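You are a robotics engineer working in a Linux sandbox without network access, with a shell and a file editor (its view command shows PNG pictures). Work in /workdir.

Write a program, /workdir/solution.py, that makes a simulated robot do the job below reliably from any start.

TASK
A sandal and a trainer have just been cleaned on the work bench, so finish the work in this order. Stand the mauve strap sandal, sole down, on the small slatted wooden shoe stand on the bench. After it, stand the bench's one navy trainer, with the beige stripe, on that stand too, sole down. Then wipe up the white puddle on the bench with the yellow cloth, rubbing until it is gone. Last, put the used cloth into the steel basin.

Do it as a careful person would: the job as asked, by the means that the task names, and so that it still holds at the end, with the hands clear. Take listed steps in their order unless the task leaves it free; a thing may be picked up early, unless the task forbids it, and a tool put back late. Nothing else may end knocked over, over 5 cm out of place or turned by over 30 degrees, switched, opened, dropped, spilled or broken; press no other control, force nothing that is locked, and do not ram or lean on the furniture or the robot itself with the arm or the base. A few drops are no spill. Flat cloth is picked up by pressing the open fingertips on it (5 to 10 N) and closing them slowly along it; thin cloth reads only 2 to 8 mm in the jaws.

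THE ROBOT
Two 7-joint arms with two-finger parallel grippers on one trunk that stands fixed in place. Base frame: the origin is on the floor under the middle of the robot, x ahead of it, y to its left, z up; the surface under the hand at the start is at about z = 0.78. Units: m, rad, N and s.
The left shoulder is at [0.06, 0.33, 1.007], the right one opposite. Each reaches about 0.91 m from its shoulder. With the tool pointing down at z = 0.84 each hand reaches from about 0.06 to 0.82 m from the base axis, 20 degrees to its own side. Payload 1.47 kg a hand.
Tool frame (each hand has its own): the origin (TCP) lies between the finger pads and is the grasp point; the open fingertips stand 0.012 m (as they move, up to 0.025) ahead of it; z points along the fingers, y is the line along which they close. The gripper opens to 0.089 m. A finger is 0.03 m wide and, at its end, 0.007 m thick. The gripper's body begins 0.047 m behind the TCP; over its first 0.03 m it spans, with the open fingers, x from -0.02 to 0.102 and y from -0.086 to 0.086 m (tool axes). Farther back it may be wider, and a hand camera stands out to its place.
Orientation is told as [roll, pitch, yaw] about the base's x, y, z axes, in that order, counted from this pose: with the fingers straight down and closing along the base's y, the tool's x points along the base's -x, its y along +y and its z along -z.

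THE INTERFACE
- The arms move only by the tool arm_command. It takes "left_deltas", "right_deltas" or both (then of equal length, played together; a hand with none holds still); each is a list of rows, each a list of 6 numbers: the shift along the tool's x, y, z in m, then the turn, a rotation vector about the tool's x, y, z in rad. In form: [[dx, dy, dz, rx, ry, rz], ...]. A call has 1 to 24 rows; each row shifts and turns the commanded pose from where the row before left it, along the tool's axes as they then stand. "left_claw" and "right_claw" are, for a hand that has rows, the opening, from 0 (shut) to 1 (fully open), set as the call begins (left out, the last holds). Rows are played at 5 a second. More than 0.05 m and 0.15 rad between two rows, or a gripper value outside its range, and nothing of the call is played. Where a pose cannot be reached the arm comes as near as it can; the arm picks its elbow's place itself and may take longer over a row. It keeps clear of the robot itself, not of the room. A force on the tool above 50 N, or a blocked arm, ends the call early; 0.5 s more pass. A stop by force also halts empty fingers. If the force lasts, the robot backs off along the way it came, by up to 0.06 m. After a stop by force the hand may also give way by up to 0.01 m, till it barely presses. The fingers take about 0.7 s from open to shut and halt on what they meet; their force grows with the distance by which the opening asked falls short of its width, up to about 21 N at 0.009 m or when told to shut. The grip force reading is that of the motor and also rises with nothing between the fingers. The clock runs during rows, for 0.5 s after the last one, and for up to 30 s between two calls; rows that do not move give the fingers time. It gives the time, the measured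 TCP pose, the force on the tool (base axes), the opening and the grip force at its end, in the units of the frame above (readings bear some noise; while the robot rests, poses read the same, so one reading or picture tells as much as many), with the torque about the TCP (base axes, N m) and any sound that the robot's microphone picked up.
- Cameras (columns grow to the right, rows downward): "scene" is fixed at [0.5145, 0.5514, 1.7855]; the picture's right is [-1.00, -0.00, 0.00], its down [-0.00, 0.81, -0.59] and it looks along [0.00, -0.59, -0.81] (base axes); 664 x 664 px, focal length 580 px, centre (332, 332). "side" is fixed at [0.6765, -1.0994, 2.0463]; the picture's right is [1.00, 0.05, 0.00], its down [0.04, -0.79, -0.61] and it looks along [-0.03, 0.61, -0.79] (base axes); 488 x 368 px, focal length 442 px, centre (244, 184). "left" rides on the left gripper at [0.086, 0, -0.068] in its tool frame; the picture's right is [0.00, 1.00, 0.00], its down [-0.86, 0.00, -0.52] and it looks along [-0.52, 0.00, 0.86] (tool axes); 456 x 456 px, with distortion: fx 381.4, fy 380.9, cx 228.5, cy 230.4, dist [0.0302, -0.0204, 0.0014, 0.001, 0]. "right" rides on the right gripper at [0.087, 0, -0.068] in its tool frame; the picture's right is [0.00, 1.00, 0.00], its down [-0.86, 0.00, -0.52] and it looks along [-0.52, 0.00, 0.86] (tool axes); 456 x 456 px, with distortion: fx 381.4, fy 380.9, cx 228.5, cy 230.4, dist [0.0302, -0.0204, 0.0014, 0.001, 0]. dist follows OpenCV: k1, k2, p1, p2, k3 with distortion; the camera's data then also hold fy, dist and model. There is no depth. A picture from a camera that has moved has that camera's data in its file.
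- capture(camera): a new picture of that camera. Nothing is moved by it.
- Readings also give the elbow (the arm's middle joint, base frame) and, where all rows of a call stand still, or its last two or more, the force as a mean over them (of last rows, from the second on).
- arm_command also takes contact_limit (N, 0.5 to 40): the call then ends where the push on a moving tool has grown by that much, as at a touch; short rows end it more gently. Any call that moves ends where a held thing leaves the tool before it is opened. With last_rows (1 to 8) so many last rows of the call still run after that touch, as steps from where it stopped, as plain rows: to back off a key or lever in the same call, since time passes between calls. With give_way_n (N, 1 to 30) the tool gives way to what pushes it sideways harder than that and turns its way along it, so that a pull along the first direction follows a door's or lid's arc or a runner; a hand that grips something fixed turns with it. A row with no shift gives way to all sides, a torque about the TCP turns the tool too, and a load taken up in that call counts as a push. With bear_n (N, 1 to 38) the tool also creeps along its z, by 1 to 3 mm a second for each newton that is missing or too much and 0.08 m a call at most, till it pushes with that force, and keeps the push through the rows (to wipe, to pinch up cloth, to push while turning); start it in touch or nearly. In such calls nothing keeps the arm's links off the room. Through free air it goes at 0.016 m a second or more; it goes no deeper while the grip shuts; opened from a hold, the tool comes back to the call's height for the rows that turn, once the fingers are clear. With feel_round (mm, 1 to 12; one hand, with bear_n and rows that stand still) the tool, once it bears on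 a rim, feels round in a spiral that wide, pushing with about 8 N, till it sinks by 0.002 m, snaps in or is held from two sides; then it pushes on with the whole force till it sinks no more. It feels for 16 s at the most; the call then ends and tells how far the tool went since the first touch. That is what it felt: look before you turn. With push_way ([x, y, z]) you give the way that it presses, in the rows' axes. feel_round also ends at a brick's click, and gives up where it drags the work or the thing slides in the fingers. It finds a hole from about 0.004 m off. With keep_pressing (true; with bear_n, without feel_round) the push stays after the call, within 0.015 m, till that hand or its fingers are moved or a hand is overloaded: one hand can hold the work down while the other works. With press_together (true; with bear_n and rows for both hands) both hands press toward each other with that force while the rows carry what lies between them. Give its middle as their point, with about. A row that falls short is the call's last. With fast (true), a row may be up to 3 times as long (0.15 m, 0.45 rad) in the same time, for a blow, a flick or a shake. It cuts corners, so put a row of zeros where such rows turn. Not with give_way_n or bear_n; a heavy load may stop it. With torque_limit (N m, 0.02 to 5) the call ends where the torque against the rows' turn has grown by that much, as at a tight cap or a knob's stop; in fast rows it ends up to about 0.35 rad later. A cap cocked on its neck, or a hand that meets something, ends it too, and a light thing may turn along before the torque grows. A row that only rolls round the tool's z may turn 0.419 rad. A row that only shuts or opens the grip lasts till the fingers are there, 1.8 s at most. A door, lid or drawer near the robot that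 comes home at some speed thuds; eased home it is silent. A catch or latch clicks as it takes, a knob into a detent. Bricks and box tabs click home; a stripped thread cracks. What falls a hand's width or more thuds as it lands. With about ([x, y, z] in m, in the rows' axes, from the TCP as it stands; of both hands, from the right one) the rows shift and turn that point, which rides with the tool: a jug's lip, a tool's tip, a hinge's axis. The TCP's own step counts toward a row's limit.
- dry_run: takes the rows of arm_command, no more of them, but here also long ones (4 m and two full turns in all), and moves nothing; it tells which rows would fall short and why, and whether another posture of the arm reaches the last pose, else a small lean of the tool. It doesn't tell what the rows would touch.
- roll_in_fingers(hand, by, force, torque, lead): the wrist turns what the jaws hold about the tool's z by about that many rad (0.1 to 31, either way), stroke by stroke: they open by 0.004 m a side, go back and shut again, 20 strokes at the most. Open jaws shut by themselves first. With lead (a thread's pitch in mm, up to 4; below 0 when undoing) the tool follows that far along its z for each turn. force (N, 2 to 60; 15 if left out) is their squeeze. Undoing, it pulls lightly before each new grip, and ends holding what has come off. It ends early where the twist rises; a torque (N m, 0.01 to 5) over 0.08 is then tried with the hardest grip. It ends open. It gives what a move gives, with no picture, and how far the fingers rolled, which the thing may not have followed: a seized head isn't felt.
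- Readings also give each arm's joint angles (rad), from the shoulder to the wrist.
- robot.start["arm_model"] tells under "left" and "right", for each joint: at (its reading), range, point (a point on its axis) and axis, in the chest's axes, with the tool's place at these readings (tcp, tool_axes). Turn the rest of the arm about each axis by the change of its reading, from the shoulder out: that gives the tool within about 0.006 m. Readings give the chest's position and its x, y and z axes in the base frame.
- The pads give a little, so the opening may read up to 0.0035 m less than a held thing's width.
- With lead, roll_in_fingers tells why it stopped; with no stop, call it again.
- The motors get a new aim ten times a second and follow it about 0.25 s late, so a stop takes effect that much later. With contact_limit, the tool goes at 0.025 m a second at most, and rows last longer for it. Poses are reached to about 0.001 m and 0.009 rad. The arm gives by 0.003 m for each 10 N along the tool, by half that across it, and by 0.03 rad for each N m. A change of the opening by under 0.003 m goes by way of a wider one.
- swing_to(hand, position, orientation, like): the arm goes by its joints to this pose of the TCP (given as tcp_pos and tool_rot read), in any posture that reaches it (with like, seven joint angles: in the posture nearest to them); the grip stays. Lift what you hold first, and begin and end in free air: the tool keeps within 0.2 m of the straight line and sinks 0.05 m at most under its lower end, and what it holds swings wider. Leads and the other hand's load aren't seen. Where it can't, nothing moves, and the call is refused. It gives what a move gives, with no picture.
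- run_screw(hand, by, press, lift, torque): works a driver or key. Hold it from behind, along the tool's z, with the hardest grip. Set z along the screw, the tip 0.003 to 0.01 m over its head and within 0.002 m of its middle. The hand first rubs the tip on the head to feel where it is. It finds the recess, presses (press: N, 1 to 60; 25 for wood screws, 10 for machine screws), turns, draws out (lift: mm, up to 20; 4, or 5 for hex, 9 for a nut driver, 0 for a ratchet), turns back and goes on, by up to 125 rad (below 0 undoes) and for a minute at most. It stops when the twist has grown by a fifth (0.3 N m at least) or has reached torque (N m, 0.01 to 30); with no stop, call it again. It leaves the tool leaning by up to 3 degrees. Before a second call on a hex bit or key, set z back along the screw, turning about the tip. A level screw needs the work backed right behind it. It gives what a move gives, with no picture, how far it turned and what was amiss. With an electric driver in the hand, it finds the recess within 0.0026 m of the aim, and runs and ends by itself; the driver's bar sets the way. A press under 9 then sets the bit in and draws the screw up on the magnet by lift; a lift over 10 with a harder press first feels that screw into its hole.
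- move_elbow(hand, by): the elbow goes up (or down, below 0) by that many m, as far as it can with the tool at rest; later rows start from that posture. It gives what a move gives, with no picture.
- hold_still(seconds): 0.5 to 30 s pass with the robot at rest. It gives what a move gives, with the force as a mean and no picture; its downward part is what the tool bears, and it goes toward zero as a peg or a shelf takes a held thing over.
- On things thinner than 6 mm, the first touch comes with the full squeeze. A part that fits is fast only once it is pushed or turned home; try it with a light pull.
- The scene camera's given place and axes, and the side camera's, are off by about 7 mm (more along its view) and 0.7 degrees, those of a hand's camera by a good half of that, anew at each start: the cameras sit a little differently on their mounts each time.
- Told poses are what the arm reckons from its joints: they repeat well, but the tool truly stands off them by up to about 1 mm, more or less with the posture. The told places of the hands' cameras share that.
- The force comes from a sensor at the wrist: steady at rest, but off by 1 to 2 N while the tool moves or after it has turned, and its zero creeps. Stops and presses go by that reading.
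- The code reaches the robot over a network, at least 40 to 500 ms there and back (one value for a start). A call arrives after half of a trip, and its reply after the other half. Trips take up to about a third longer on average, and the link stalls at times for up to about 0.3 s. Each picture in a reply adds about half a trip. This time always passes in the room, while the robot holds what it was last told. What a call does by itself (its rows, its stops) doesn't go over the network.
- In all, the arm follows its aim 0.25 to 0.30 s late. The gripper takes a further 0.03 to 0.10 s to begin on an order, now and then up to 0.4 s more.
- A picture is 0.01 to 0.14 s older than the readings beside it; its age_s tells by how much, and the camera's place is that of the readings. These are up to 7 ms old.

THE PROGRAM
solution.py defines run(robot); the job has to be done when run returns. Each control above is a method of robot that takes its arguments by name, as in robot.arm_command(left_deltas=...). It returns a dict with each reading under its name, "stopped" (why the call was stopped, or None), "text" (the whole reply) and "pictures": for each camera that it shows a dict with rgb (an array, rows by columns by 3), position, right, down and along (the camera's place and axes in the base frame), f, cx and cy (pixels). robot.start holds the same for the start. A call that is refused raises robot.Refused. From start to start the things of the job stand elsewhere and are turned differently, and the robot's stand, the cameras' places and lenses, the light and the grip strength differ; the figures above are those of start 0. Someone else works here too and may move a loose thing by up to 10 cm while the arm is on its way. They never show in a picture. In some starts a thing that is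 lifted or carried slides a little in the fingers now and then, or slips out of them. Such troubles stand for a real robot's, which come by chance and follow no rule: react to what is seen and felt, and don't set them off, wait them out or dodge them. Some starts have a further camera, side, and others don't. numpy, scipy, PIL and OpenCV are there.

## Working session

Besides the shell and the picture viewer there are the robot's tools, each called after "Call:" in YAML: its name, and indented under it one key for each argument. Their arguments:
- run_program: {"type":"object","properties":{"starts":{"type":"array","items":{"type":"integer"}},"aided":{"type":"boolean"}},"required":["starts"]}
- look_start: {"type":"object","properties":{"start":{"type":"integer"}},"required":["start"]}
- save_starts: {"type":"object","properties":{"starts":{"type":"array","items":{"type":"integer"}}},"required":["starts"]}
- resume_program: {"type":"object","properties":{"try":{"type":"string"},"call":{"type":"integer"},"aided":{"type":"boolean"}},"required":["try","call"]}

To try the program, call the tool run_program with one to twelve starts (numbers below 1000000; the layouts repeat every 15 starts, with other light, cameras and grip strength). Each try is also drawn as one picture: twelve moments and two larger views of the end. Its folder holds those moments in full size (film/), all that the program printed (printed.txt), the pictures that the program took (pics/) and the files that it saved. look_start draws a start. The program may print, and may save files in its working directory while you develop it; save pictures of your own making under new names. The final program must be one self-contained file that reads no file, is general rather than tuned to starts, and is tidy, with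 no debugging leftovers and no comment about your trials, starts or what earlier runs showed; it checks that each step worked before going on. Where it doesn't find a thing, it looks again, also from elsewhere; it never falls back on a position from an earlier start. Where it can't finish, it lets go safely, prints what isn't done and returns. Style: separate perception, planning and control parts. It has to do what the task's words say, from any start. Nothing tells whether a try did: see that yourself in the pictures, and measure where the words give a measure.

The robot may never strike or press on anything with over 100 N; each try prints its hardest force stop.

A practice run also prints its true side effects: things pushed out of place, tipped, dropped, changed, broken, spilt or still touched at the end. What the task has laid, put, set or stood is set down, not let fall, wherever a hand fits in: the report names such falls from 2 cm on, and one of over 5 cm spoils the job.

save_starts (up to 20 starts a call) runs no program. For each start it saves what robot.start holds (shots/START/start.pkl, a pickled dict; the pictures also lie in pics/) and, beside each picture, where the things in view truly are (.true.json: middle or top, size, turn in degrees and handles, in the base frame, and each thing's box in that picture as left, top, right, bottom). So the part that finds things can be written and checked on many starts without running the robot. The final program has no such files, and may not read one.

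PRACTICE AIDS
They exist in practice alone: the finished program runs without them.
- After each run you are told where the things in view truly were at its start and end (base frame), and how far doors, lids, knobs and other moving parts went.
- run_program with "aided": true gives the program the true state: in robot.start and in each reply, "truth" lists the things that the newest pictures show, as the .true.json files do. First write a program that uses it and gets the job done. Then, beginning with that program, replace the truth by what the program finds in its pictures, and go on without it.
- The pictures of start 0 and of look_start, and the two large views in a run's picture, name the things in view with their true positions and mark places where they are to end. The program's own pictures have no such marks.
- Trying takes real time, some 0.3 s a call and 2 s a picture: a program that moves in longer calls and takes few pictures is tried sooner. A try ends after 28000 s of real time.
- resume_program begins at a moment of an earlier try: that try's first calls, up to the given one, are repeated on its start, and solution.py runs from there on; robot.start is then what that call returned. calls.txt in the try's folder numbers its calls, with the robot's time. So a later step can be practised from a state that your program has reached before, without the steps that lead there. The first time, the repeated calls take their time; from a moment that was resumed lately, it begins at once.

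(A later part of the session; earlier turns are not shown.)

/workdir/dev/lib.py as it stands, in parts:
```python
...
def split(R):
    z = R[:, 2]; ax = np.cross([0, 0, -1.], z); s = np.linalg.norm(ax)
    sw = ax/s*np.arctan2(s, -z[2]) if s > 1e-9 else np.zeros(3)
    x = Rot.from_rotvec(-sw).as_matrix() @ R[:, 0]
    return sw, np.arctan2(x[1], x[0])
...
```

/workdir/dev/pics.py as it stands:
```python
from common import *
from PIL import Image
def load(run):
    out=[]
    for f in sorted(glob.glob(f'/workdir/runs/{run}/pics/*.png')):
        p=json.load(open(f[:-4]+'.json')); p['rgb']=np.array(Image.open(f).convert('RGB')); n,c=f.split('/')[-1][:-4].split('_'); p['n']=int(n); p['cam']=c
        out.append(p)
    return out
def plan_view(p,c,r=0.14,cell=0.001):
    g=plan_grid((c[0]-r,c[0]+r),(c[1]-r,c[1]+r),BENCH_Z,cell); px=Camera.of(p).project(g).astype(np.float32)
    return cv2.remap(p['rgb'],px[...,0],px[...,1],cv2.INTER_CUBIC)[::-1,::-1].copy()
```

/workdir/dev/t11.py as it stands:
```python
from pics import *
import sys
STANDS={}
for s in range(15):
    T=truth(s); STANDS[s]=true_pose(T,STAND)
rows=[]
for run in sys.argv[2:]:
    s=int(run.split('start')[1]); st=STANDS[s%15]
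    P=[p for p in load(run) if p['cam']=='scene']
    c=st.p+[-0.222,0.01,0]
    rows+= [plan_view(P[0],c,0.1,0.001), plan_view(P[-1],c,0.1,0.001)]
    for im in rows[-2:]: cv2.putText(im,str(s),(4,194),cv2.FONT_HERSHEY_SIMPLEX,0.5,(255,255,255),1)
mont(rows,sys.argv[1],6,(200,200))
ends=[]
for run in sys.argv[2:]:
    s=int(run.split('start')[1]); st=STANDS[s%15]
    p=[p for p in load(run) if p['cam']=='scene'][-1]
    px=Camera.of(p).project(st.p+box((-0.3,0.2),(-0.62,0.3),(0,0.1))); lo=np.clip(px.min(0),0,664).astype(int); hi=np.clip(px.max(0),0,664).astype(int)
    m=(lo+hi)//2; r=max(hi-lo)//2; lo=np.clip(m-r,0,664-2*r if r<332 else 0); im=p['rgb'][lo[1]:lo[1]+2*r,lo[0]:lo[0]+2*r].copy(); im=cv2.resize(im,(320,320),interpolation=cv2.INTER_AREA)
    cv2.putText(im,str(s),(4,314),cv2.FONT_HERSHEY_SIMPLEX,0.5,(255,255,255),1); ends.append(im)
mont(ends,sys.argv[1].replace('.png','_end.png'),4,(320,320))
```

```bash
cd /workdir; cp dev/clean_v4.py solution.py; md5sum solution.py; d=$(ls -d runs/*_start3161 | tail -1); echo $d; ls $d; sed -n 30,110p $d/log.txt | cut -c1-230
```

```text
2f47f432ed60cc8c4d73e39c05745267  solution.py
runs/027_start3161
calls.txt
film
film.png
log.txt
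pics
pics.pkl
printed.txt
solution.py
   pic 6 scene
[51] recheck shoe stand [ 0.705 -0.073  0.78 ] 90deg t0 m0.54 k0.63 a0.85 s0.76 False
      57 arm_ l {'contact_limit': 5} p[0.6827, 0.0583, 0.9109] w0.0036 F[1.0, 1.0, 1.3] q[0.171, 0.691, 0.386, 1.311, -0.377, 1.047, 0.628]  
[57] set down True
      58 arm_ l {'left_claw': 1.0} p[0.6826, 0.0587, 0.9098] w0.0883 F[0.3, 0.1, 0.2] q[0.171, 0.693, 0.386, 1.311, -0.375, 1.047, 0.627]  
      60 arm_ l  p[0.6827, 0.0583, 1.0105] w0.0883 F[-0.3, -0.1, 0.1] q[0.209, 0.665, 0.389, 1.063, -0.335, 1.311, 0.571]  
      62 arm_ l  p[0.6736, 0.0694, 1.1142] w0.0883 F[0.2, -0.1, 0.1] q[-0.028, 0.297, 0.517, 1.485, -0.211, 0.881, 0.124]  
   pic 7 left
[62] sight sandal [0.705 0.053 0.846] 0deg t0 m0.92 k0.38 a0.66 s1.00
   pic 8 scene
[62] sight trainer [0.434 0.111 0.78 ] 0deg t0 m0.83 k0.69 a0.90 s1.00
      67 arm_ l  p[0.1786, 0.6922, 1.0882] w0.0883 F[0.6, -0.5, 0.2] q[-0.876, -0.346, -0.309, 2.023, -0.105, 1.452, 0.099]  
      72 arm_ r  p[0.4111, 0.0855, 1.071] w0.0888 F[2.2, -0.5, -0.1] q[0.421, -0.164, 0.424, 2.107, 0.124, 0.661, -0.089]  
   pic 9 right
[72] sight trainer [0.45  0.109 0.78 ] 0deg t0 m0.78 k0.59 a0.95 s1.00
[72] plan right z0.061 hold hd 0 lean -0.0>-0.0 slot [-0.13   0.     0.066] -90 cost 1.03
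      76 arm_ r  p[0.4381, 0.1091, 1.0108] w0.0888 F[1.9, -1.0, 0.1] q[0.527, 0.386, 0.424, 1.447, -0.161, 1.342, 0.953]  
      77 arm_ r  p[0.4376, 0.1092, 0.9165] w0.0888 F[1.9, -0.9, 0.1] q[0.525, 0.436, 0.403, 1.648, -0.188, 1.096, 0.974]  
   pic 10 right
[77] hover trainer [0.453 0.109 0.78 ] 0deg t0 m0.88 k0.79 a0.69 s0.64
      79 arm_ r  p[0.4375, 0.1087, 0.8971] w0.0888 F[1.9, -1.0, 0.1] q[0.527, 0.454, 0.396, 1.679, -0.197, 1.047, 0.981]  
      82 arm_ r {'contact_limit': 5} p[0.4372, 0.1088, 0.8417] w0.0888 F[0.1, -0.2, 0.1] q[0.543, 0.527, 0.374, 1.738, -0.232, 0.92, 1.004]  
      84 arm_ r {'right_claw': 0.0} p[0.4372, 0.1087, 0.8418] w0.078 F[-0.7, -1.0, 0.6] q[0.543, 0.525, 0.374, 1.738, -0.232, 0.92, 1.004]  
      85 arm_ r  p[0.4222, 0.1089, 0.8798] w0.078 F[0.1, 0.1, -2.4] q[0.541, 0.443, 0.394, 1.747, -0.199, 0.99, 1.004]  
      91 arm_ r  p[0.6933, -0.2025, 0.938] w0.078 F[0.0, -0.2, -2.7] q[0.082, 0.658, 0.182, 1.208, -0.115, 1.285, 0.251]  
   pic 11 scene
[91] recheck shoe stand [ 0.704 -0.071  0.78 ] 90deg t0 m0.43 k0.51 a0.92 s0.97 False
      93 arm_ r {'contact_limit': 5} p[0.6931, -0.2026, 0.9079] w0.078 F[0.0, 0.1, -1.9] q[0.08, 0.672, 0.176, 1.271, -0.117, 1.208, 0.253] STOP stopped in row 5 (right hand): the force on the tool changed by as much as was asked;
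[93] set down True
      94 arm_ r {'right_claw': 1.0} p[0.6932, -0.2026, 0.908] w0.0888 F[0.0, -0.2, -0.1] q[0.08, 0.672, 0.176, 1.271, -0.117, 1.208, 0.253]  
      96 arm_ r  p[0.6931, -0.2023, 1.0102] w0.0888 F[0.1, -0.2, -0.2] q[0.103, 0.67, 0.175, 0.979, -0.108, 1.497, 0.241]  
      98 arm_ r  p[0.6729, -0.2095, 1.136] w0.0888 F[0.7, 0.2, -0.2] q[-0.005, 0.117, 0.213, 1.621, -0.037, 0.888, 0.023]  
   pic 12 right
[98] sight trainer [ 0.707 -0.201  0.846] 0deg t0 m0.82 k0.68 a0.93 s1.00
      102 arm_ r  p[0.1773, -0.6916, 1.0861] w0.0888 F[-0.2, 0.1, -0.2] q[-0.656, -0.382, -0.485, 2.028, -0.175, 1.457, 0.169]  
   pic 13 scene
   pic 14 scene
   pic 15 scene
   pic 16 scene
[102] sight basin None
   pic 17 side
[102] sight basin [ 0.616 -0.446  0.78 ] 0deg t0 m0.99 k1.00 a0.86 s1.00
      107 arm_ r  p[0.5821, -0.4399, 1.0411] w0.0888 F[0.6, 0.2, 0.0] q[-0.154, -0.164, -0.052, 2.211, -0.014, 0.567, 0.007]  
   pic 18 right
[107] sight basin [ 0.615 -0.437  0.78 ] 0deg t0 m1.00 k1.00 a0.99 s1.00
      112 arm_ r  p[0.4425, -0.0783, 1.0094] w0.0888 F[0.3, 0.3, -0.2] q[0.332, -0.407, 0.248, 2.512, 0.197, 0.504, -0.145]  
   pic 19 right
[112] puddle right [ 0.472 -0.06   0.78 ] 0.0071 [ 0.48  -0.282  0.98 ]
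   pic 20 scene
      114 arm_ r  p[0.455, -0.2365, 1.0252] w0.0888 F[0.6, 0.0, -0.2] q[0.089, -0.557, 0.127, 2.531, 0.119, 0.747, -0.094]  
   pic 21 right
[114] cloth [ 0.474 -0.228  0.78 ] 0.0218 0.5533
      120 arm_ r  p[0.4739, -0.2275, 1.0096] w0.0888 F[-0.9, 0.5, -0.3] q[0.421, -0.169, -0.166, 2.098, -0.03, 1.215, -2.072]  
      121 arm_ r  p[0.4729, -0.2274, 0.901] w0.0888 F[-1.1, 0.5, 0.1] q[0.414, -0.061, -0.168, 2.309, -0.014, 0.897, -2.084]  
   pic 22 right
      122 arm_ r {'right_claw': 1.0} p[0.473, -0.2273, 0.9015] w0.0888 F[-1.0, 0.4, 0.0] q[0.414, -0.061, -0.168, 2.307, -0.014, 0.897, -2.084]  
      128 arm_ r {'contact_limit': 4} p[0.4743, -0.2273, 0.795] w0.0888 F[-0.1, -0.1, 1.7] q[0.396, 0.169, -0.15, 2.4, 0.045, 0.578, -2.129] STOP stopped in row 13 (right hand): the force on the tool changed by as much as was aske
      132 arm_ r {'right_claw': 0.0, 'bear_n': 5} p[0.4758, -0.2268, 0.8076] w0.0048 F[0.1, 0.0, 5.1] q[0.393, 0.14, -0.15, 2.391, 0.04, 0.614, -2.128]  
      134 arm_ r  p[0.4749, -0.2277, 0.9775] w0.0048 F[0.1, 0.2, -0.1] q[0.384, -0.147, -0.136, 2.169, -0.019, 1.119, -2.084]  
[134] rub 0.9594 8
      137 arm_ r  p[0.4752, -0.0631, 0.841] w0.0048 F[0.2, 0.0, 0.1] q[0.52, 0.182, 0.063, 2.253, -0.101, 0.578, -1.731]  
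      140 arm_ r {'contact_limit': 4} p[0.4768, -0.0622, 0.8122] w0.0048 F[0.0, 0.1, 1.0] q[0.518, 0.25, 0.061, 2.262, -0.122, 0.501, -1.714] STOP stopped in row 5 (right hand): the force on the tool changed by as much as was aske
      145 arm_ r {'bear_n': 7} p[0.465, -0.0485, 0.8078] w0.0048 F[-1.7, 1.9, 6.6] q[0.489, 0.255, 0.126, 2.274, -0.161, 0.482, -1.651]  
      146 arm_ r {'bear_n': 7} p[0.4759, -0.0599, 0.8078] w0.0048 F[-1.9, 2.0, 6.1] q[0.461, 0.262, 0.12, 2.265, -0.15, 0.483, -1.693]  
      148 arm_ r  p[0.4764, -0.0627, 0.9761] w0.0048 F[-0.1, 0.1, -0.6] q[0.429, -0.016, 0.159, 2.066, -0.051, 0.962, -1.784]  
      153 arm_ r  p[0.4788, -0.2726, 0.9789] w0.0043 F[1.1, -0.4, -0.4] q[0.113, -0.168, 0.023, 2.189, 0.0, 1.114, -0.061]  
      154 arm_ r  p[0.4793, -0.2812, 0.9797] w0.0043 F[1.0, -0.5, -0.3] q[0.099, -0.166, 0.014, 2.183, 0.005, 1.122, -0.002]  
   pic 23 scene
[154] traces 1860
[154] rub 1.8497 12
      161 arm_ r  p[0.4737, -0.0789, 0.9796] w0.0043 F[0.0, -0.4, -0.7] q[0.443, -0.131, 0.127, 2.224, -0.093, 0.801, -1.588]  
      163 arm_ r  p[0.4738, -0.0629, 0.8443] w0.0043 F[-0.1, -0.1, 0.1] q[0.454, 0.126, 0.127, 2.375, -0.286, 0.384, -1.564]  
      165 arm_ r {'contact_limit': 4} p[0.4749, -0.0623, 0.8106] w0.0043 F[0.4, 0.5, 2.2] q[0.468, 0.215, 0.098, 2.381, -0.375, 0.291, -1.491] STOP stopped in row 5 (right hand): the force on the tool changed by as much as was ask
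      171 arm_ r {'bear_n': 7} p[0.5145, -0.0606, 0.8089] w0.0043 F[-0.3, 2.5, 5.2] q[0.38, 0.307, 0.148, 2.251, -0.351, 0.328, -1.56]  
      176 arm_ r {'bear_n': 7} p[0.4718, -0.0637, 0.8092] w0.0043 F[-1.8, -1.6, 5.3] q[0.386, 0.215, 0.178, 2.386, -0.408, 0.298, -1.464]  
      177 arm_ r {'bear_n': 7} p[0.4725, -0.063, 0.8087] w0.0043 F[-2.3, -2.3, 7.7] q[0.386, 0.218, 0.178, 2.382, -0.408, 0.297, -1.464]  
      179 arm_ r  p[0.472, -0.0633, 0.9773] w0.0043 F[0.2, 0.0, -0.5] q[0.346, -0.117, 0.255, 2.224, -0.091, 0.768, -1.733]  
      184 arm_ r  p[0.4792, -0.2652, 0.9775] w0.0043 F[0.9, -0.2, -0.3] q[0.01, -0.178, 0.136, 2.206, 0.026, 1.086, -0.154]  
      186 arm_ r  p[0.4799, -0.2821, 0.9773] w0.0043 F[1.0, -0.2, -0.4] q[-0.019, -0.164, 0.127, 2.189, 0.019, 1.114, -0.019]  
   pic 24 scene
[186] traces 1438
```

Call:
run_program:
  starts: [70005,81002,93004,120005,150006,240008,333009,450010,570001,660007,780011,900012]

```text
start 70005: the program ran to its end; ended at 251 s after 104 calls; force stops 0; side effects: none; picture: runs/028_start70005/film.png
truly, at the start (base frame, m): mauve sandal middle [0.595, 0.291, 0.798], turned 78.0 degrees; slatted shoe stand top [0.657, -0.025, 0.846], turned -90.0 degrees; navy trainer middle [0.4, 0.16, 0.836], turned -90.0 degrees; yellow cloth middle [0.425, -0.175, 0.796], its own corners [[0.345, -0.16, 0.781], [0.419, -0.229, 0.78], [0.522, -0.212, 0.815], [0.399, -0.127, 0.802]], 21% lying open; steel basin middle [0.74, -0.509, 0.819], turned -119.0 degrees; sandal toe strap middle [0.541, 0.302, 0.814], its own corners [[0.547, 0.252, 0.786], [0.567, 0.346, 0.786], [0.535, 0.352, 0.786], [0.516, 0.259, 0.786]], 70% lying open; sandal instep strap middle [0.615, 0.279, 0.843], its own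 corners [[0.623, 0.244, 0.804], [0.638, 0.319, 0.804], [0.609, 0.326, 0.804], [0.593, 0.251, 0.804]], 51% lying open
truly, at the end (base frame, m): mauve sandal middle [0.653, 0.106, 0.864], turned 98.0 degrees; slatted shoe stand top [0.657, -0.025, 0.846], turned -90.0 degrees; navy trainer middle [0.654, -0.156, 0.902], turned -90.0 degrees; yellow cloth middle [0.75, -0.503, 0.805], its own corners [[0.761, -0.546, 0.786], [0.758, -0.536, 0.791], [0.667, -0.466, 0.79], [0.775, -0.548, 0.805]], 13% lying open; steel basin middle [0.74, -0.509, 0.819], turned -119.0 degrees; crumb of dried mud middle [0.506, -0.647, 0.787], turned 30.0 degrees
truly, parts that move: small spray bottle trigger turns from 0 (shut) to 20 (open) degrees: -0 at the start, -0 to -0 on the way, -0 at the end; light switch rocker turns from -7 (shut) to 7 (open) degrees: 7 at the start, 7 to 7 on the way, 7 at the end

start 81002: the program ran to its end; ended at 264 s after 100 calls; force stops 0; side effects: none; picture: runs/028_start81002/film.png
truly, at the start (base frame, m): mauve sandal middle [0.597, 0.295, 0.798], turned 103.0 degrees; slatted shoe stand top [0.707, -0.175, 0.846], turned -90.0 degrees; navy trainer middle [0.45, 0.01, 0.836], turned -90.0 degrees; yellow cloth middle [0.475, -0.325, 0.796], its own corners [[0.395, -0.31, 0.781], [0.469, -0.379, 0.78], [0.572, -0.362, 0.815], [0.449, -0.277, 0.802]], 21% lying open; steel basin middle [0.779, -0.585, 0.819], turned 28.0 degrees; sandal toe strap middle [0.543, 0.283, 0.814], its own corners [[0.569, 0.24, 0.786], [0.548, 0.333, 0.786], [0.517, 0.326, 0.786], [0.538, 0.233, 0.786]], 71% lying open; sandal instep strap middle [0.62, 0.293, 0.843], its own corners [[0.641, 0.264, 0.804], [0.625,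 0.339, 0.804], [0.595, 0.332, 0.804], [0.612, 0.257, 0.804]], 52% lying open
truly, at the end (base frame, m): mauve sandal middle [0.713, -0.043, 0.864], turned 91.0 degrees; slatted shoe stand top [0.707, -0.175, 0.846], turned -90.0 degrees; navy trainer middle [0.704, -0.303, 0.902], turned -90.0 degrees; yellow cloth middle [0.791, -0.585, 0.806], its own corners [[0.87, -0.613, 0.802], [0.795, -0.584, 0.784], [0.731, -0.587, 0.785], [0.79, -0.645, 0.802]], 12% lying open; steel basin middle [0.779, -0.585, 0.819], turned 28.0 degrees
truly, parts that move: small spray bottle trigger turns from 0 (shut) to 20 (open) degrees: -0 at the start, -0 to -0 on the way, -0 at the end

start 93004: the program ran to its end; ended at 253 s after 102 calls; force stops 0; side effects: none; picture: runs/028_start93004/film.png
truly, at the start (base frame, m): mauve sandal middle [0.591, 0.305, 0.798], turned 88.0 degrees; slatted shoe stand top [0.757, -0.025, 0.846], turned -90.0 degrees; navy trainer middle [0.5, 0.16, 0.836], turned -90.0 degrees; yellow cloth middle [0.525, -0.175, 0.796], its own corners [[0.445, -0.16, 0.781], [0.519, -0.229, 0.78], [0.622, -0.212, 0.815], [0.499, -0.127, 0.802]], 21% lying open; steel basin middle [0.626, -0.399, 0.819], turned 7.0 degrees; sandal toe strap middle [0.536, 0.307, 0.814], its own corners [[0.55, 0.259, 0.786], [0.554, 0.354, 0.786], [0.522, 0.355, 0.786], [0.518, 0.26, 0.786]], 70% lying open; sandal instep strap middle [0.612, 0.297, 0.843], its own corners [[0.626, 0.264, 0.804], [0.629, 0.34, 0.804], [0.599, 0.341, 0.804], [0.596, 0.265, 0.804]], 51% lying open
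truly, at the end (base frame, m): mauve sandal middle [0.767, 0.102, 0.864], turned 98.0 degrees; slatted shoe stand top [0.757, -0.025, 0.846], turned -90.0 degrees; navy trainer middle [0.753, -0.155, 0.902], turned -89.0 degrees; yellow cloth middle [0.63, -0.402, 0.803], its own corners [[0.694, -0.429, 0.785], [0.611, -0.419, 0.786], [0.565, -0.451, 0.784], [0.661, -0.442, 0.815]], 14% lying open; steel basin middle [0.626, -0.399, 0.819], turned 7.0 degrees
truly, parts that move: left bench drawer slides from 0 (shut) to 320 (open) mm: 0 at the start, 0 to 0 on the way, 0 at the end

start 120005: the program ran to its end; ended at 233 s after 100 calls; force stops 0; side effects: none; picture: runs/028_start120005/film.png
truly, at the start (base frame, m): mauve sandal middle [0.768, 0.291, 0.798], turned 99.0 degrees; slatted shoe stand top [0.857, -0.025, 0.846], turned -90.0 degrees; navy trainer middle [0.6, 0.16, 0.836], turned -90.0 degrees; yellow cloth middle [0.625, -0.175, 0.796], its own corners [[0.545, -0.161, 0.781], [0.619, -0.229, 0.78], [0.722, -0.212, 0.815], [0.599, -0.127, 0.802]], 21% lying open; steel basin middle [0.714, -0.407, 0.819], turned 179.0 degrees
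truly, at the end (base frame, m): mauve sandal middle [0.853, 0.108, 0.864], turned 86.0 degrees; slatted shoe stand top [0.857, -0.025, 0.846], turned -90.0 degrees; navy trainer middle [0.845, -0.169, 0.902], turned -90.0 degrees; yellow cloth middle [0.723, -0.396, 0.805], its own corners [[0.738, -0.455, 0.785], [0.747, -0.426, 0.795], [0.684, -0.368, 0.785], [0.725, -0.433, 0.827]], 12% lying open; steel basin middle [0.714, -0.407, 0.819], turned 179.0 degrees
truly, parts that move: small spray bottle trigger turns from 0 (shut) to 20 (open) degrees: -0 at the start, -0 to -0 on the way, -0 at the end

start 150006: the program ran to its end; ended at 285 s after 108 calls; force stops 0; side effects: none; picture: runs/028_start150006/film.png
truly, at the start (base frame, m): mauve sandal middle [0.467, 0.627, 0.798], turned -153.0 degrees; slatted shoe stand top [0.607, 0.225, 0.846], turned -90.0 degrees; navy trainer middle [0.35, 0.41, 0.836], turned -90.0 degrees; yellow cloth middle [0.375, 0.075, 0.796], its own corners [[0.295, 0.09, 0.781], [0.369, 0.021, 0.78], [0.472, 0.038, 0.815], [0.349, 0.123, 0.802]], 21% lying open; steel basin middle [0.793, -0.17, 0.819], turned 92.0 degrees; crumb of dried mud middle [0.465, -0.32, 0.786], turned -50.0 degrees; crumb of dried mud middle [0.478, -0.369, 0.785], turned -10.0 degrees; crumb of dried mud middle [0.456, -0.397, 0.787], turned 30.0 degrees
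truly, at the end (base frame, m): mauve sandal middle [0.605, 0.129, 0.864], turned 88.0 degrees; slatted shoe stand top [0.607, 0.225, 0.846], turned -90.0 degrees; navy trainer middle [0.604, 0.36, 0.902], turned -90.0 degrees; yellow cloth middle [0.802, -0.166, 0.806], its own corners [[0.888, -0.146, 0.805], [0.812, -0.18, 0.785], [0.791, -0.121, 0.785], [0.829, -0.208, 0.796]], 11% lying open; steel basin middle [0.793, -0.17, 0.819], turned 92.0 degrees
truly, parts that move: small spray bottle trigger turns from 0 (shut) to 20 (open) degrees: -0 at the start, -0 to -0 on the way, -0 at the end; light switch rocker turns from -7 (shut) to 7 (open) degrees: 7 at the start, 7 to 7 on the way, 7 at the end

start 240008: the program ran to its end; ended at 238 s after 110 calls; force stops 0; side effects: none; picture: runs/028_start240008/film.png
truly, at the start (base frame, m): mauve sandal middle [0.75, 0.442, 0.798], turned 52.0 degrees; slatted shoe stand top [0.857, 0.075, 0.846], turned -90.0 degrees; navy trainer middle [0.6, 0.26, 0.836], turned -90.0 degrees; yellow cloth middle [0.625, -0.075, 0.796], its own corners [[0.545, -0.06, 0.781], [0.619, -0.129, 0.78], [0.722, -0.112, 0.815], [0.599, -0.027, 0.802]], 21% lying open; steel basin middle [0.8, -0.27, 0.819], turned -90.0 degrees
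truly, at the end (base frame, m): mauve sandal middle [0.849, 0.05, 0.864], turned 88.0 degrees; slatted shoe stand top [0.857, 0.075, 0.846], turned -90.0 degrees; navy trainer middle [0.857, 0.226, 0.902], turned -90.0 degrees; yellow cloth middle [0.809, -0.26, 0.806], its own corners [[0.877, -0.209, 0.805], [0.831, -0.249, 0.791], [0.782, -0.266, 0.784], [0.846, -0.306, 0.824]], 11% lying open; steel basin middle [0.8, -0.27, 0.819], turned -90.0 degrees
truly, parts that move: small spray bottle trigger turns from 0 (shut) to 20 (open) degrees: -0 at the start, -0 to -0 on the way, -0 at the end; right bench drawer slides from 0 (shut) to 320 (open) mm: 0 at the start, 0 to 0 on the way, 0 at the end

start 333009: the program ran to its end; ended at 254 s after 106 calls; force stops 0; side effects: none; picture: runs/028_start333009/film.png
truly, at the start (base frame, m): mauve sandal middle [0.54, 0.629, 0.798], turned 57.0 degrees; slatted shoe stand top [0.707, 0.225, 0.846], turned -90.0 degrees; navy trainer middle [0.45, 0.41, 0.836], turned -90.0 degrees; yellow cloth middle [0.475, 0.075, 0.796], its own corners [[0.395, 0.09, 0.781], [0.469, 0.021, 0.78], [0.572, 0.038, 0.815], [0.449, 0.123, 0.802]], 21% lying open; steel basin middle [0.769, -0.25, 0.819], turned -177.0 degrees; sandal instep strap middle [0.554, 0.611, 0.844], its own corners [[0.549, 0.576, 0.804], [0.591, 0.64, 0.804], [0.565, 0.657, 0.804], [0.524, 0.592, 0.804]], 52% lying open; sandal heel strap middle [0.609, 0.582, 0.819], its own corners [[0.553, 0.574, 0.807], [0.594, 0.638, 0.807], [0.594, 0.638, 0.829], [0.553, 0.574, 0.829]], 25% lying open; sandal toe strap middle [0.494, 0.659, 0.814], its own corners [[0.481, 0.61, 0.786], [0.533, 0.69, 0.786], [0.506, 0.707,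 0.786], [0.454, 0.627, 0.786]], 72% lying open; slatted shoe stand middle [0.707, 0.225, 0.813], turned -90.0 degrees
truly, at the end (base frame, m): mauve sandal middle [0.707, 0.357, 0.864], turned 91.0 degrees; slatted shoe stand top [0.707, 0.225, 0.846], turned -90.0 degrees; navy trainer middle [0.704, 0.099, 0.902], turned -90.0 degrees; yellow cloth middle [0.775, -0.24, 0.804], its own corners [[0.82, -0.3, 0.798], [0.802, -0.241, 0.79], [0.75, -0.219, 0.785], [0.789, -0.286, 0.812]], 12% lying open; steel basin middle [0.769, -0.25, 0.819], turned -177.0 degrees
truly, parts that move: small spray bottle trigger turns from 0 (shut) to 20 (open) degrees: -0 at the start, -0 to -0 on the way, -0 at the end; light switch rocker turns from -7 (shut) to 7 (open) degrees: 7 at the start, 7 to 7 on the way, 7 at the end

start 450010: the program ran to its end; ended at 277 s after 106 calls; force stops 0; side effects: none; picture: runs/028_start450010/film.png
truly, at the start (base frame, m): mauve sandal middle [0.52, 0.435, 0.798], turned -76.0 degrees; slatted shoe stand top [0.657, -0.025, 0.846], turned -90.0 degrees; navy trainer middle [0.4, 0.16, 0.836], turned -90.0 degrees; yellow cloth middle [0.425, -0.175, 0.796], its own corners [[0.345, -0.16, 0.781], [0.419, -0.229, 0.78], [0.522, -0.212, 0.815], [0.399, -0.127, 0.802]], 21% lying open; steel basin middle [0.753, -0.496, 0.819], turned 124.0 degrees; slatted shoe stand middle [0.657, -0.025, 0.813], turned -90.0 degrees; sandal heel strap middle [0.439, 0.418, 0.818], its own corners [[0.471, 0.464, 0.807], [0.489, 0.39, 0.807], [0.489, 0.39, 0.829], [0.471, 0.464, 0.829]], 24% lying open
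truly, at the end (base frame, m): mauve sandal middle [0.656, 0.099, 0.864], turned -90.0 degrees; slatted shoe stand top [0.657, -0.025, 0.846], turned -90.0 degrees; navy trainer middle [0.657, -0.11, 0.902], turned -85.0 degrees; yellow cloth middle [0.76, -0.496, 0.804], its own corners [[0.764, -0.568, 0.785], [0.802, -0.498, 0.796], [0.733, -0.481, 0.786], [0.768, -0.537, 0.807]], 12% lying open; steel basin middle [0.753, -0.496, 0.819], turned 124.0 degrees; crumb of dried mud middle [0.506, -0.647, 0.787], turned 30.0 degrees
truly, parts that move: small spray bottle trigger turns from 0 (shut) to 20 (open) degrees: -0 at the start, -0 to -0 on the way, -0 at the end; light switch rocker turns from -7 (shut) to 7 (open) degrees: 7 at the start, 7 to 7 on the way, 7 at the end

start 570001: the program ran to its end; ended at 243 s after 98 calls; force stops 0; side effects: none; picture: runs/028_start570001/film.png
truly, at the start (base frame, m): mauve sandal middle [0.461, 0.556, 0.798], turned 81.0 degrees; slatted shoe stand top [0.607, 0.225, 0.846], turned -90.0 degrees; navy trainer middle [0.35, 0.41, 0.836], turned -90.0 degrees; yellow cloth middle [0.375, 0.075, 0.796], its own corners [[0.295, 0.09, 0.781], [0.369, 0.021, 0.78], [0.472, 0.038, 0.815], [0.349, 0.123, 0.802]], 21% lying open; steel basin middle [0.761, -0.252, 0.819], turned -153.0 degrees; sandal instep strap middle [0.481, 0.545, 0.843], its own corners [[0.491, 0.511, 0.804], [0.503, 0.586, 0.804], [0.473, 0.591, 0.804], [0.461, 0.516, 0.804]], 51% lying open; sandal toe strap middle [0.407, 0.565, 0.814], its own corners [[0.415, 0.515, 0.786], [0.43, 0.609, 0.786], [0.399, 0.614, 0.786], [0.383, 0.52, 0.786]], 71% lying open; sandal heel strap middle [0.543, 0.54, 0.818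], its own corners [[0.495, 0.51, 0.807], [0.507, 0.586, 0.807], [0.507, 0.586, 0.829], [0.495, 0.51, 0.829]], 24% lying open; slatted shoe stand middle [0.607, 0.225, 0.813], turned -90.0 degrees
truly, at the end (base frame, m): mauve sandal middle [0.608, 0.357, 0.864], turned 92.0 degrees; slatted shoe stand top [0.607, 0.225, 0.846], turned -90.0 degrees; navy trainer middle [0.606, 0.099, 0.902], turned -91.0 degrees; yellow cloth middle [0.768, -0.249, 0.806], its own corners [[0.836, -0.305, 0.794], [0.798, -0.237, 0.786], [0.72, -0.234, 0.784], [0.813, -0.264, 0.798]], 12% lying open; steel basin middle [0.761, -0.252, 0.819], turned -153.0 degrees
truly, parts that move: small spray bottle trigger turns from 0 (shut) to 20 (open) degrees: -0 at the start, -0 to -0 on the way, -0 at the end; light switch rocker turns from -7 (shut) to 7 (open) degrees: 7 at the start, 7 to 7 on the way, 7 at the end

start 660007: the program ran to its end; ended at 260 s after 100 calls; force stops 0; side effects: none; picture: runs/028_start660007/film.png
truly, at the start (base frame, m): mauve sandal middle [0.616, 0.183, 0.798], turned -99.0 degrees; slatted shoe stand top [0.707, -0.175, 0.846], turned -90.0 degrees; navy trainer middle [0.45, 0.01, 0.836], turned -90.0 degrees; yellow cloth middle [0.475, -0.325, 0.796], its own corners [[0.395, -0.31, 0.781], [0.469, -0.379, 0.78], [0.572, -0.362, 0.815], [0.449, -0.277, 0.802]], 21% lying open; steel basin middle [0.828, -0.595, 0.819], turned -131.0 degrees; sandal heel strap middle [0.534, 0.199, 0.818], its own corners [[0.582, 0.229, 0.807], [0.571, 0.153, 0.807], [0.571, 0.153, 0.829], [0.582, 0.229, 0.829]], 23% lying open; sandal instep strap middle [0.596, 0.195, 0.843], its own corners [[0.586, 0.229, 0.804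], [0.574, 0.153, 0.804], [0.604, 0.148, 0.804], [0.616, 0.224, 0.804]], 52% lying open
truly, at the end (base frame, m): mauve sandal middle [0.708, -0.046, 0.864], turned -90.0 degrees; slatted shoe stand top [0.707, -0.175, 0.846], turned -90.0 degrees; navy trainer middle [0.704, -0.303, 0.902], turned -90.0 degrees; yellow cloth middle [0.844, -0.601, 0.808], its own corners [[0.916, -0.591, 0.792], [0.853, -0.599, 0.784], [0.771, -0.568, 0.786], [0.862, -0.662, 0.802]], 11% lying open; steel basin middle [0.828, -0.595, 0.819], turned -131.0 degrees
truly, parts that move: small spray bottle trigger turns from 0 (shut) to 20 (open) degrees: -0 at the start, -0 to -0 on the way, -0 at the end; light switch rocker turns from -7 (shut) to 7 (open) degrees: 7 at the start, 7 to 7 on the way, 7 at the end

start 780011: the program ran to its end; ended at 262 s after 103 calls; force stops 0; side effects: none; picture: runs/028_start780011/film.png
truly, at the start (base frame, m): mauve sandal middle [0.598, 0.314, 0.798], turned -55.0 degrees; slatted shoe stand top [0.707, -0.075, 0.846], turned -90.0 degrees; navy trainer middle [0.45, 0.11, 0.836], turned -90.0 degrees; yellow cloth middle [0.475, -0.225, 0.796], its own corners [[0.395, -0.21, 0.781], [0.469, -0.279, 0.78], [0.572, -0.262, 0.815], [0.449, -0.177, 0.802]], 21% lying open; steel basin middle [0.615, -0.438, 0.819], turned 91.0 degrees; sandal heel strap middle [0.529, 0.268, 0.819], its own corners [[0.542, 0.323, 0.807], [0.586, 0.26, 0.807], [0.586, 0.26, 0.829], [0.542, 0.323, 0.829]], 25% lying open; slatted shoe stand middle [0.707, -0.075, 0.813], turned -90.0 degrees; sandal instep strap middle [0.576, 0.307, 0.843], its own corners [[0.545, 0.325, 0.804], [0.59, 0.263, 0.804], [0.614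, 0.28, 0.804], [0.57, 0.343, 0.804]], 52% lying open
truly, at the end (base frame, m): mauve sandal middle [0.702, 0.056, 0.864], turned -90.0 degrees; slatted shoe stand top [0.707, -0.075, 0.846], turned -90.0 degrees; navy trainer middle [0.708, -0.202, 0.902], turned -90.0 degrees; yellow cloth middle [0.619, -0.435, 0.803], its own corners [[0.698, -0.476, 0.796], [0.603, -0.431, 0.784], [0.535, -0.449, 0.785], [0.64, -0.49, 0.801]], 13% lying open; steel basin middle [0.615, -0.438, 0.819], turned 91.0 degrees
truly, parts that move: small spray bottle trigger turns from 0 (shut) to 20 (open) degrees: -0 at the start, -0 to -0 on the way, -0 at the end

start 900012: the program ran to its end; ended at 249 s after 98 calls; force stops 0; side effects: none; picture: runs/028_start900012/film.png
truly, at the start (base frame, m): mauve sandal middle [0.644, 0.631, 0.798], turned 180.0 degrees; slatted shoe stand top [0.607, 0.225, 0.846], turned -90.0 degrees; navy trainer middle [0.35, 0.41, 0.836], turned -90.0 degrees; yellow cloth middle [0.375, 0.075, 0.796], its own corners [[0.295, 0.09, 0.781], [0.369, 0.021, 0.78], [0.472, 0.038, 0.815], [0.349, 0.123, 0.802]], 21% lying open; steel basin middle [0.693, -0.255, 0.819], turned 54.0 degrees; slatted shoe stand middle [0.607, 0.225, 0.813], turned -90.0 degrees; crumb of dried mud middle [0.465, -0.32, 0.786], turned -50.0 degrees
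truly, at the end (base frame, m): mauve sandal middle [0.606, 0.126, 0.864], turned 89.0 degrees; slatted shoe stand top [0.607, 0.225, 0.846], turned -90.0 degrees; navy trainer middle [0.607, 0.358, 0.902], turned -91.0 degrees; yellow cloth middle [0.699, -0.246, 0.804], its own corners [[0.769, -0.225, 0.791], [0.704, -0.285, 0.784], [0.643, -0.224, 0.785], [0.748, -0.282, 0.823]], 13% lying open; steel basin middle [0.693, -0.255, 0.819], turned 54.0 degrees
truly, parts that move: small spray bottle trigger turns from 0 (shut) to 20 (open) degrees: -0 at the start, -0 to -0 on the way, -0 at the end; light switch rocker turns from -7 (shut) to 7 (open) degrees: 7 at the start, 7 to 7 on the way, 7 at the end
```

```bash
cd /workdir; md5sum solution.py runs/028_start900012/solution.py; for d in runs/028_*; do echo "$d: [$(cat $d/printed.txt | head -5)] $(ls $d/pics | grep png | sed 's/.png//; s/^[0-9]*_//; s/scene/S/; s/left/l/; s/right/r/; s/side/D/' | tr -d '\n')"; done; python3 dev/t11.py view/wipe028.png $(cd runs; ls -d 028_*); for s in 150006 240008 333009 450010; do echo $s; ls runs/028_start$s/pics | grep png | sed 's/.png//' | tr '\n' ' '; echo; done; ls runs/020_start607/pics | grep png | sed 's/.png//' | tr '\n' ' '
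```

```text
2f47f432ed60cc8c4d73e39c05745267  solution.py
2f47f432ed60cc8c4d73e39c05745267  runs/028_start900012/solution.py
runs/028_start120005: [] lrSDSSrSllSlSrrSrSSSSrrSrrSSSSrSS
runs/028_start150006: [] lrSDSSlSllSlSSllSllSlSSSSrrSrrSSSSrSS
runs/028_start240008: [] lrSDSSlSllSlSllSllSlSSSSrrSrrSSSSrSS
runs/028_start333009: [] lrSDSSlSllSlSllSSllSlSSSSrrSrrSSSSrSS
runs/028_start450010: [] lrSDSSrSllSlSrrSrSSSSrrSrrSSSSrSSr
runs/028_start570001: [] lrSDSSlSllSlSllSlSSSSrrSrrSSSSrSS
runs/028_start660007: [] lrSDSSrSllSlSrrSrSSSSrrSrrSSSSrSS
runs/028_start70005: [] lrSDSSrSllSlSrrSrSSSSrrSrrSSSSrSS
runs/028_start780011: [] lrSDSSrSllSlSrrSrSSSSrrSrrSSSSrSS
runs/028_start81002: [] lrSDSSrSllSlSrrSrSSSSrrSrrSSSSrSS
runs/028_start900012: [] lrSDSSlSllSlSllSlSSSSrrSrrSSSSrSS
runs/028_start93004: [] lrSDSSrSllSlSrrSrSSSSrrSrrSSSSrSS
150006
000_left 000_right 000_scene 000_side 007_scene 008_scene 011_left 012_scene 014_left 018_left 028_scene 034_left 036_scene 039_scene 041_left 045_left 046_scene 048_left 052_left 060_scene 066_left 069_scene 070_scene 071_scene 072_scene 074_right 077_right 078_scene 080_right 084_right 098_scene 111_scene 123_scene 125_scene 132_right 134_scene 135_scene 
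240008
000_left 000_right 000_scene 000_side 005_scene 006_scene 009_left 010_scene 012_left 016_left 024_scene 030_left 031_scene 033_left 037_left 047_scene 049_left 052_left 060_scene 066_left 069_scene 070_scene 071_scene 072_scene 074_right 077_right 078_scene 080_right 084_right 099_scene 112_scene 123_scene 125_scene 132_right 134_scene 135_scene 
333009
000_left 000_right 000_scene 000_side 007_scene 008_scene 010_left 012_scene 014_left 018_left 027_scene 034_left 035_scene 037_left 041_left 042_scene 046_scene 048_left 052_left 060_scene 066_left 069_scene 070_scene 071_scene 072_scene 074_right 077_right 078_scene 080_right 084_right 099_scene 110_scene 121_scene 123_scene 130_right 132_scene 133_scene 
450010
000_left 000_right 000_scene 000_side 008_scene 009_scene 012_right 013_scene 017_left 021_left 029_scene 036_left 037_scene 041_right 045_right 053_scene 059_right 062_scene 063_scene 064_scene 065_scene 067_right 070_right 071_scene 073_right 077_right 093_scene 106_scene 118_scene 120_scene 127_right 129_scene 130_scene 132_right 
000_left 000_right 000_scene 000_side 006_scene 007_scene 010_right 011_scene 016_left 020_left 028_scene 035_left 036_scene 041_right 045_right 053_scene 059_right 062_scene 063_scene 064_scene 065_scene 067_right 070_right 071_scene 073_right 077_right 092_scene 102_scene 113_scene 116_scene 123_right 125_scene 126_scene 128_right 
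```

View /workdir/view/wipe028.png

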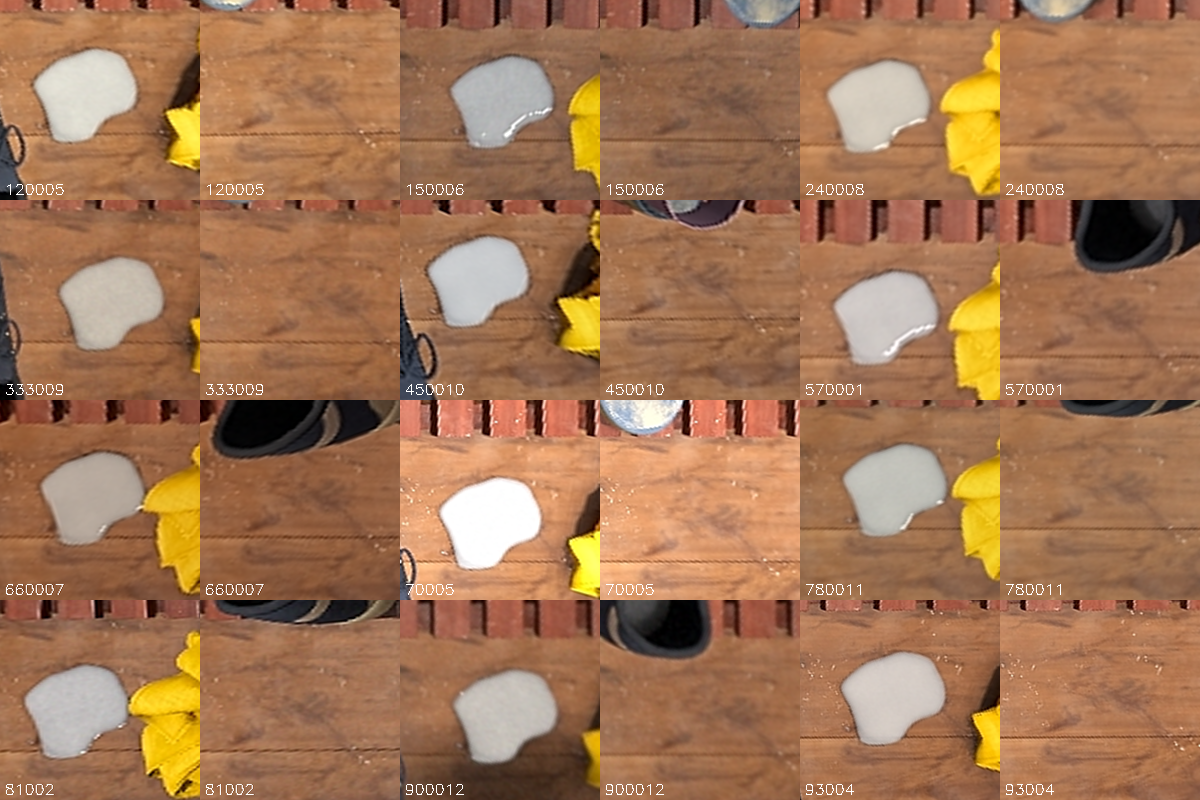

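View /workdir/view/wipe028_end.png

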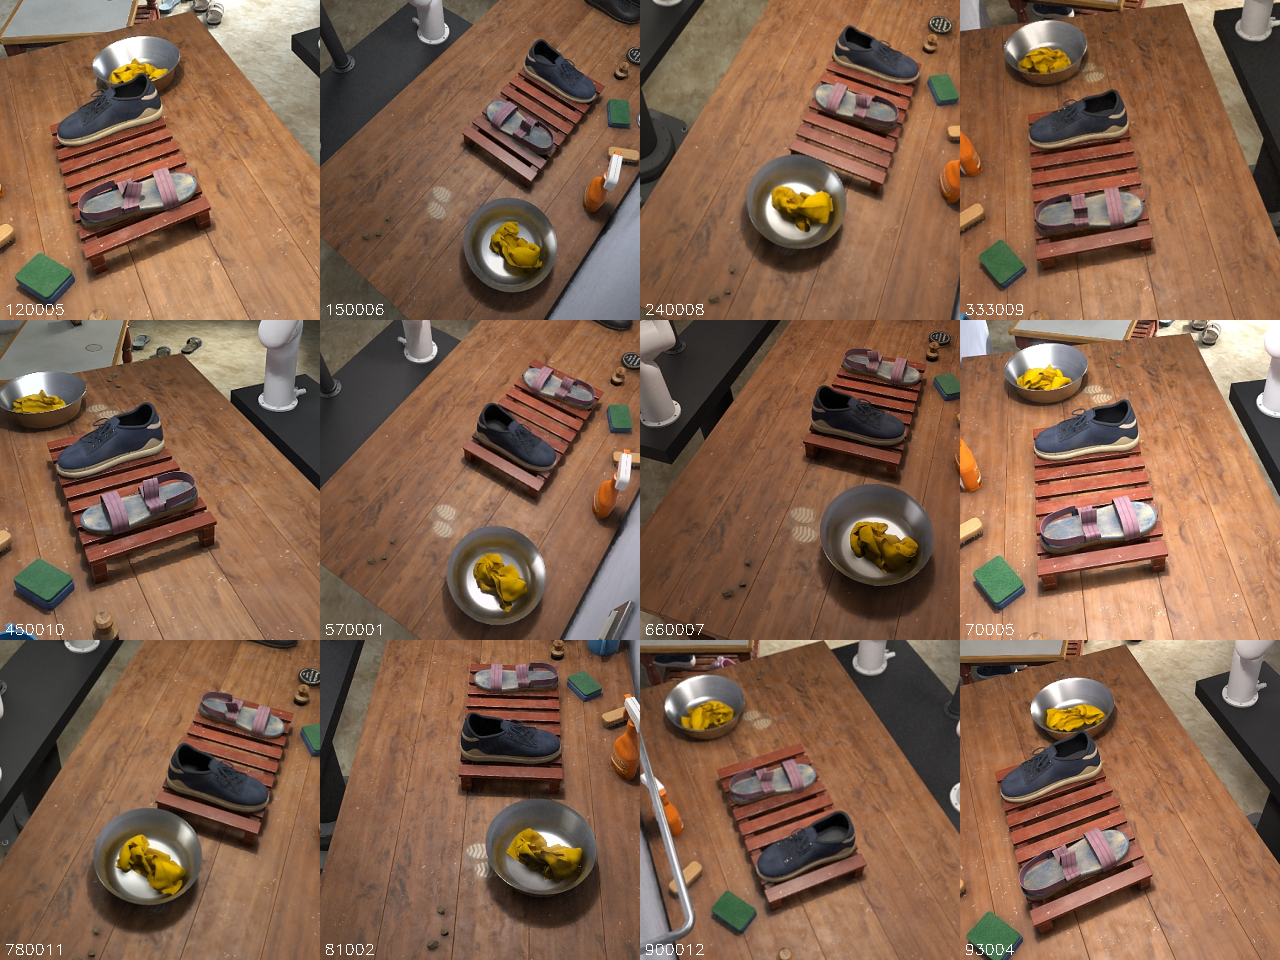

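```bash
cd /workdir; cat > dev/t20.py <<'EOF'
import cv2,numpy as np
rows=[('028_start150006','041_left 045_left 046_scene 048_left 052_left'),('028_start240008','033_left 037_left 047_scene 049_left 052_left'),('028_start333009','037_left 041_left 042_scene 048_left 052_left'),
('028_start450010','059_right 065_scene 071_scene 093_scene 130_scene'),('020_start607','059_right 065_scene 071_scene 092_scene 126_scene')]
out=[]
for run,ns in rows:
    ims=[]
    for n in ns.split():
        im=cv2.resize(cv2.imread(f'runs/{run}/pics/{n}.png'),(280,280),interpolation=cv2.INTER_AREA)
        cv2.putText(im,run[9:]+' '+n,(4,274),cv2.FONT_HERSHEY_SIMPLEX,0.5,(255,255,255),1); ims.append(im)
    out.append(np.hstack(ims))
cv2.imwrite('view/retries028.png',np.vstack(out))
EOF
python3 dev/t20.py; sed -n 26,50p runs/028_start240008/calls.txt | tr '\n' ';'
```

```text
26 53.9 s arm_command;27 54.0 s capture;28 55.3 s arm_command;29 56.9 s arm_command;30 57.0 s capture;31 58.3 s arm_command;32 61.3 s arm_command;33 63.0 s arm_command;34 64.8 s arm_command;35 66.9 s arm_command;36 68.3 s arm_command;37 69.7 s arm_command;38 69.8 s capture;39 71.4 s arm_command;40 71.5 s capture;41 72.9 s arm_command;42 74.5 s arm_command;43 74.6 s capture;44 75.9 s arm_command;45 78.8 s arm_command;46 80.3 s arm_command;47 81.9 s arm_command;48 85.9 s arm_command;49 86.0 s capture;50 88.3 s arm_command;
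```

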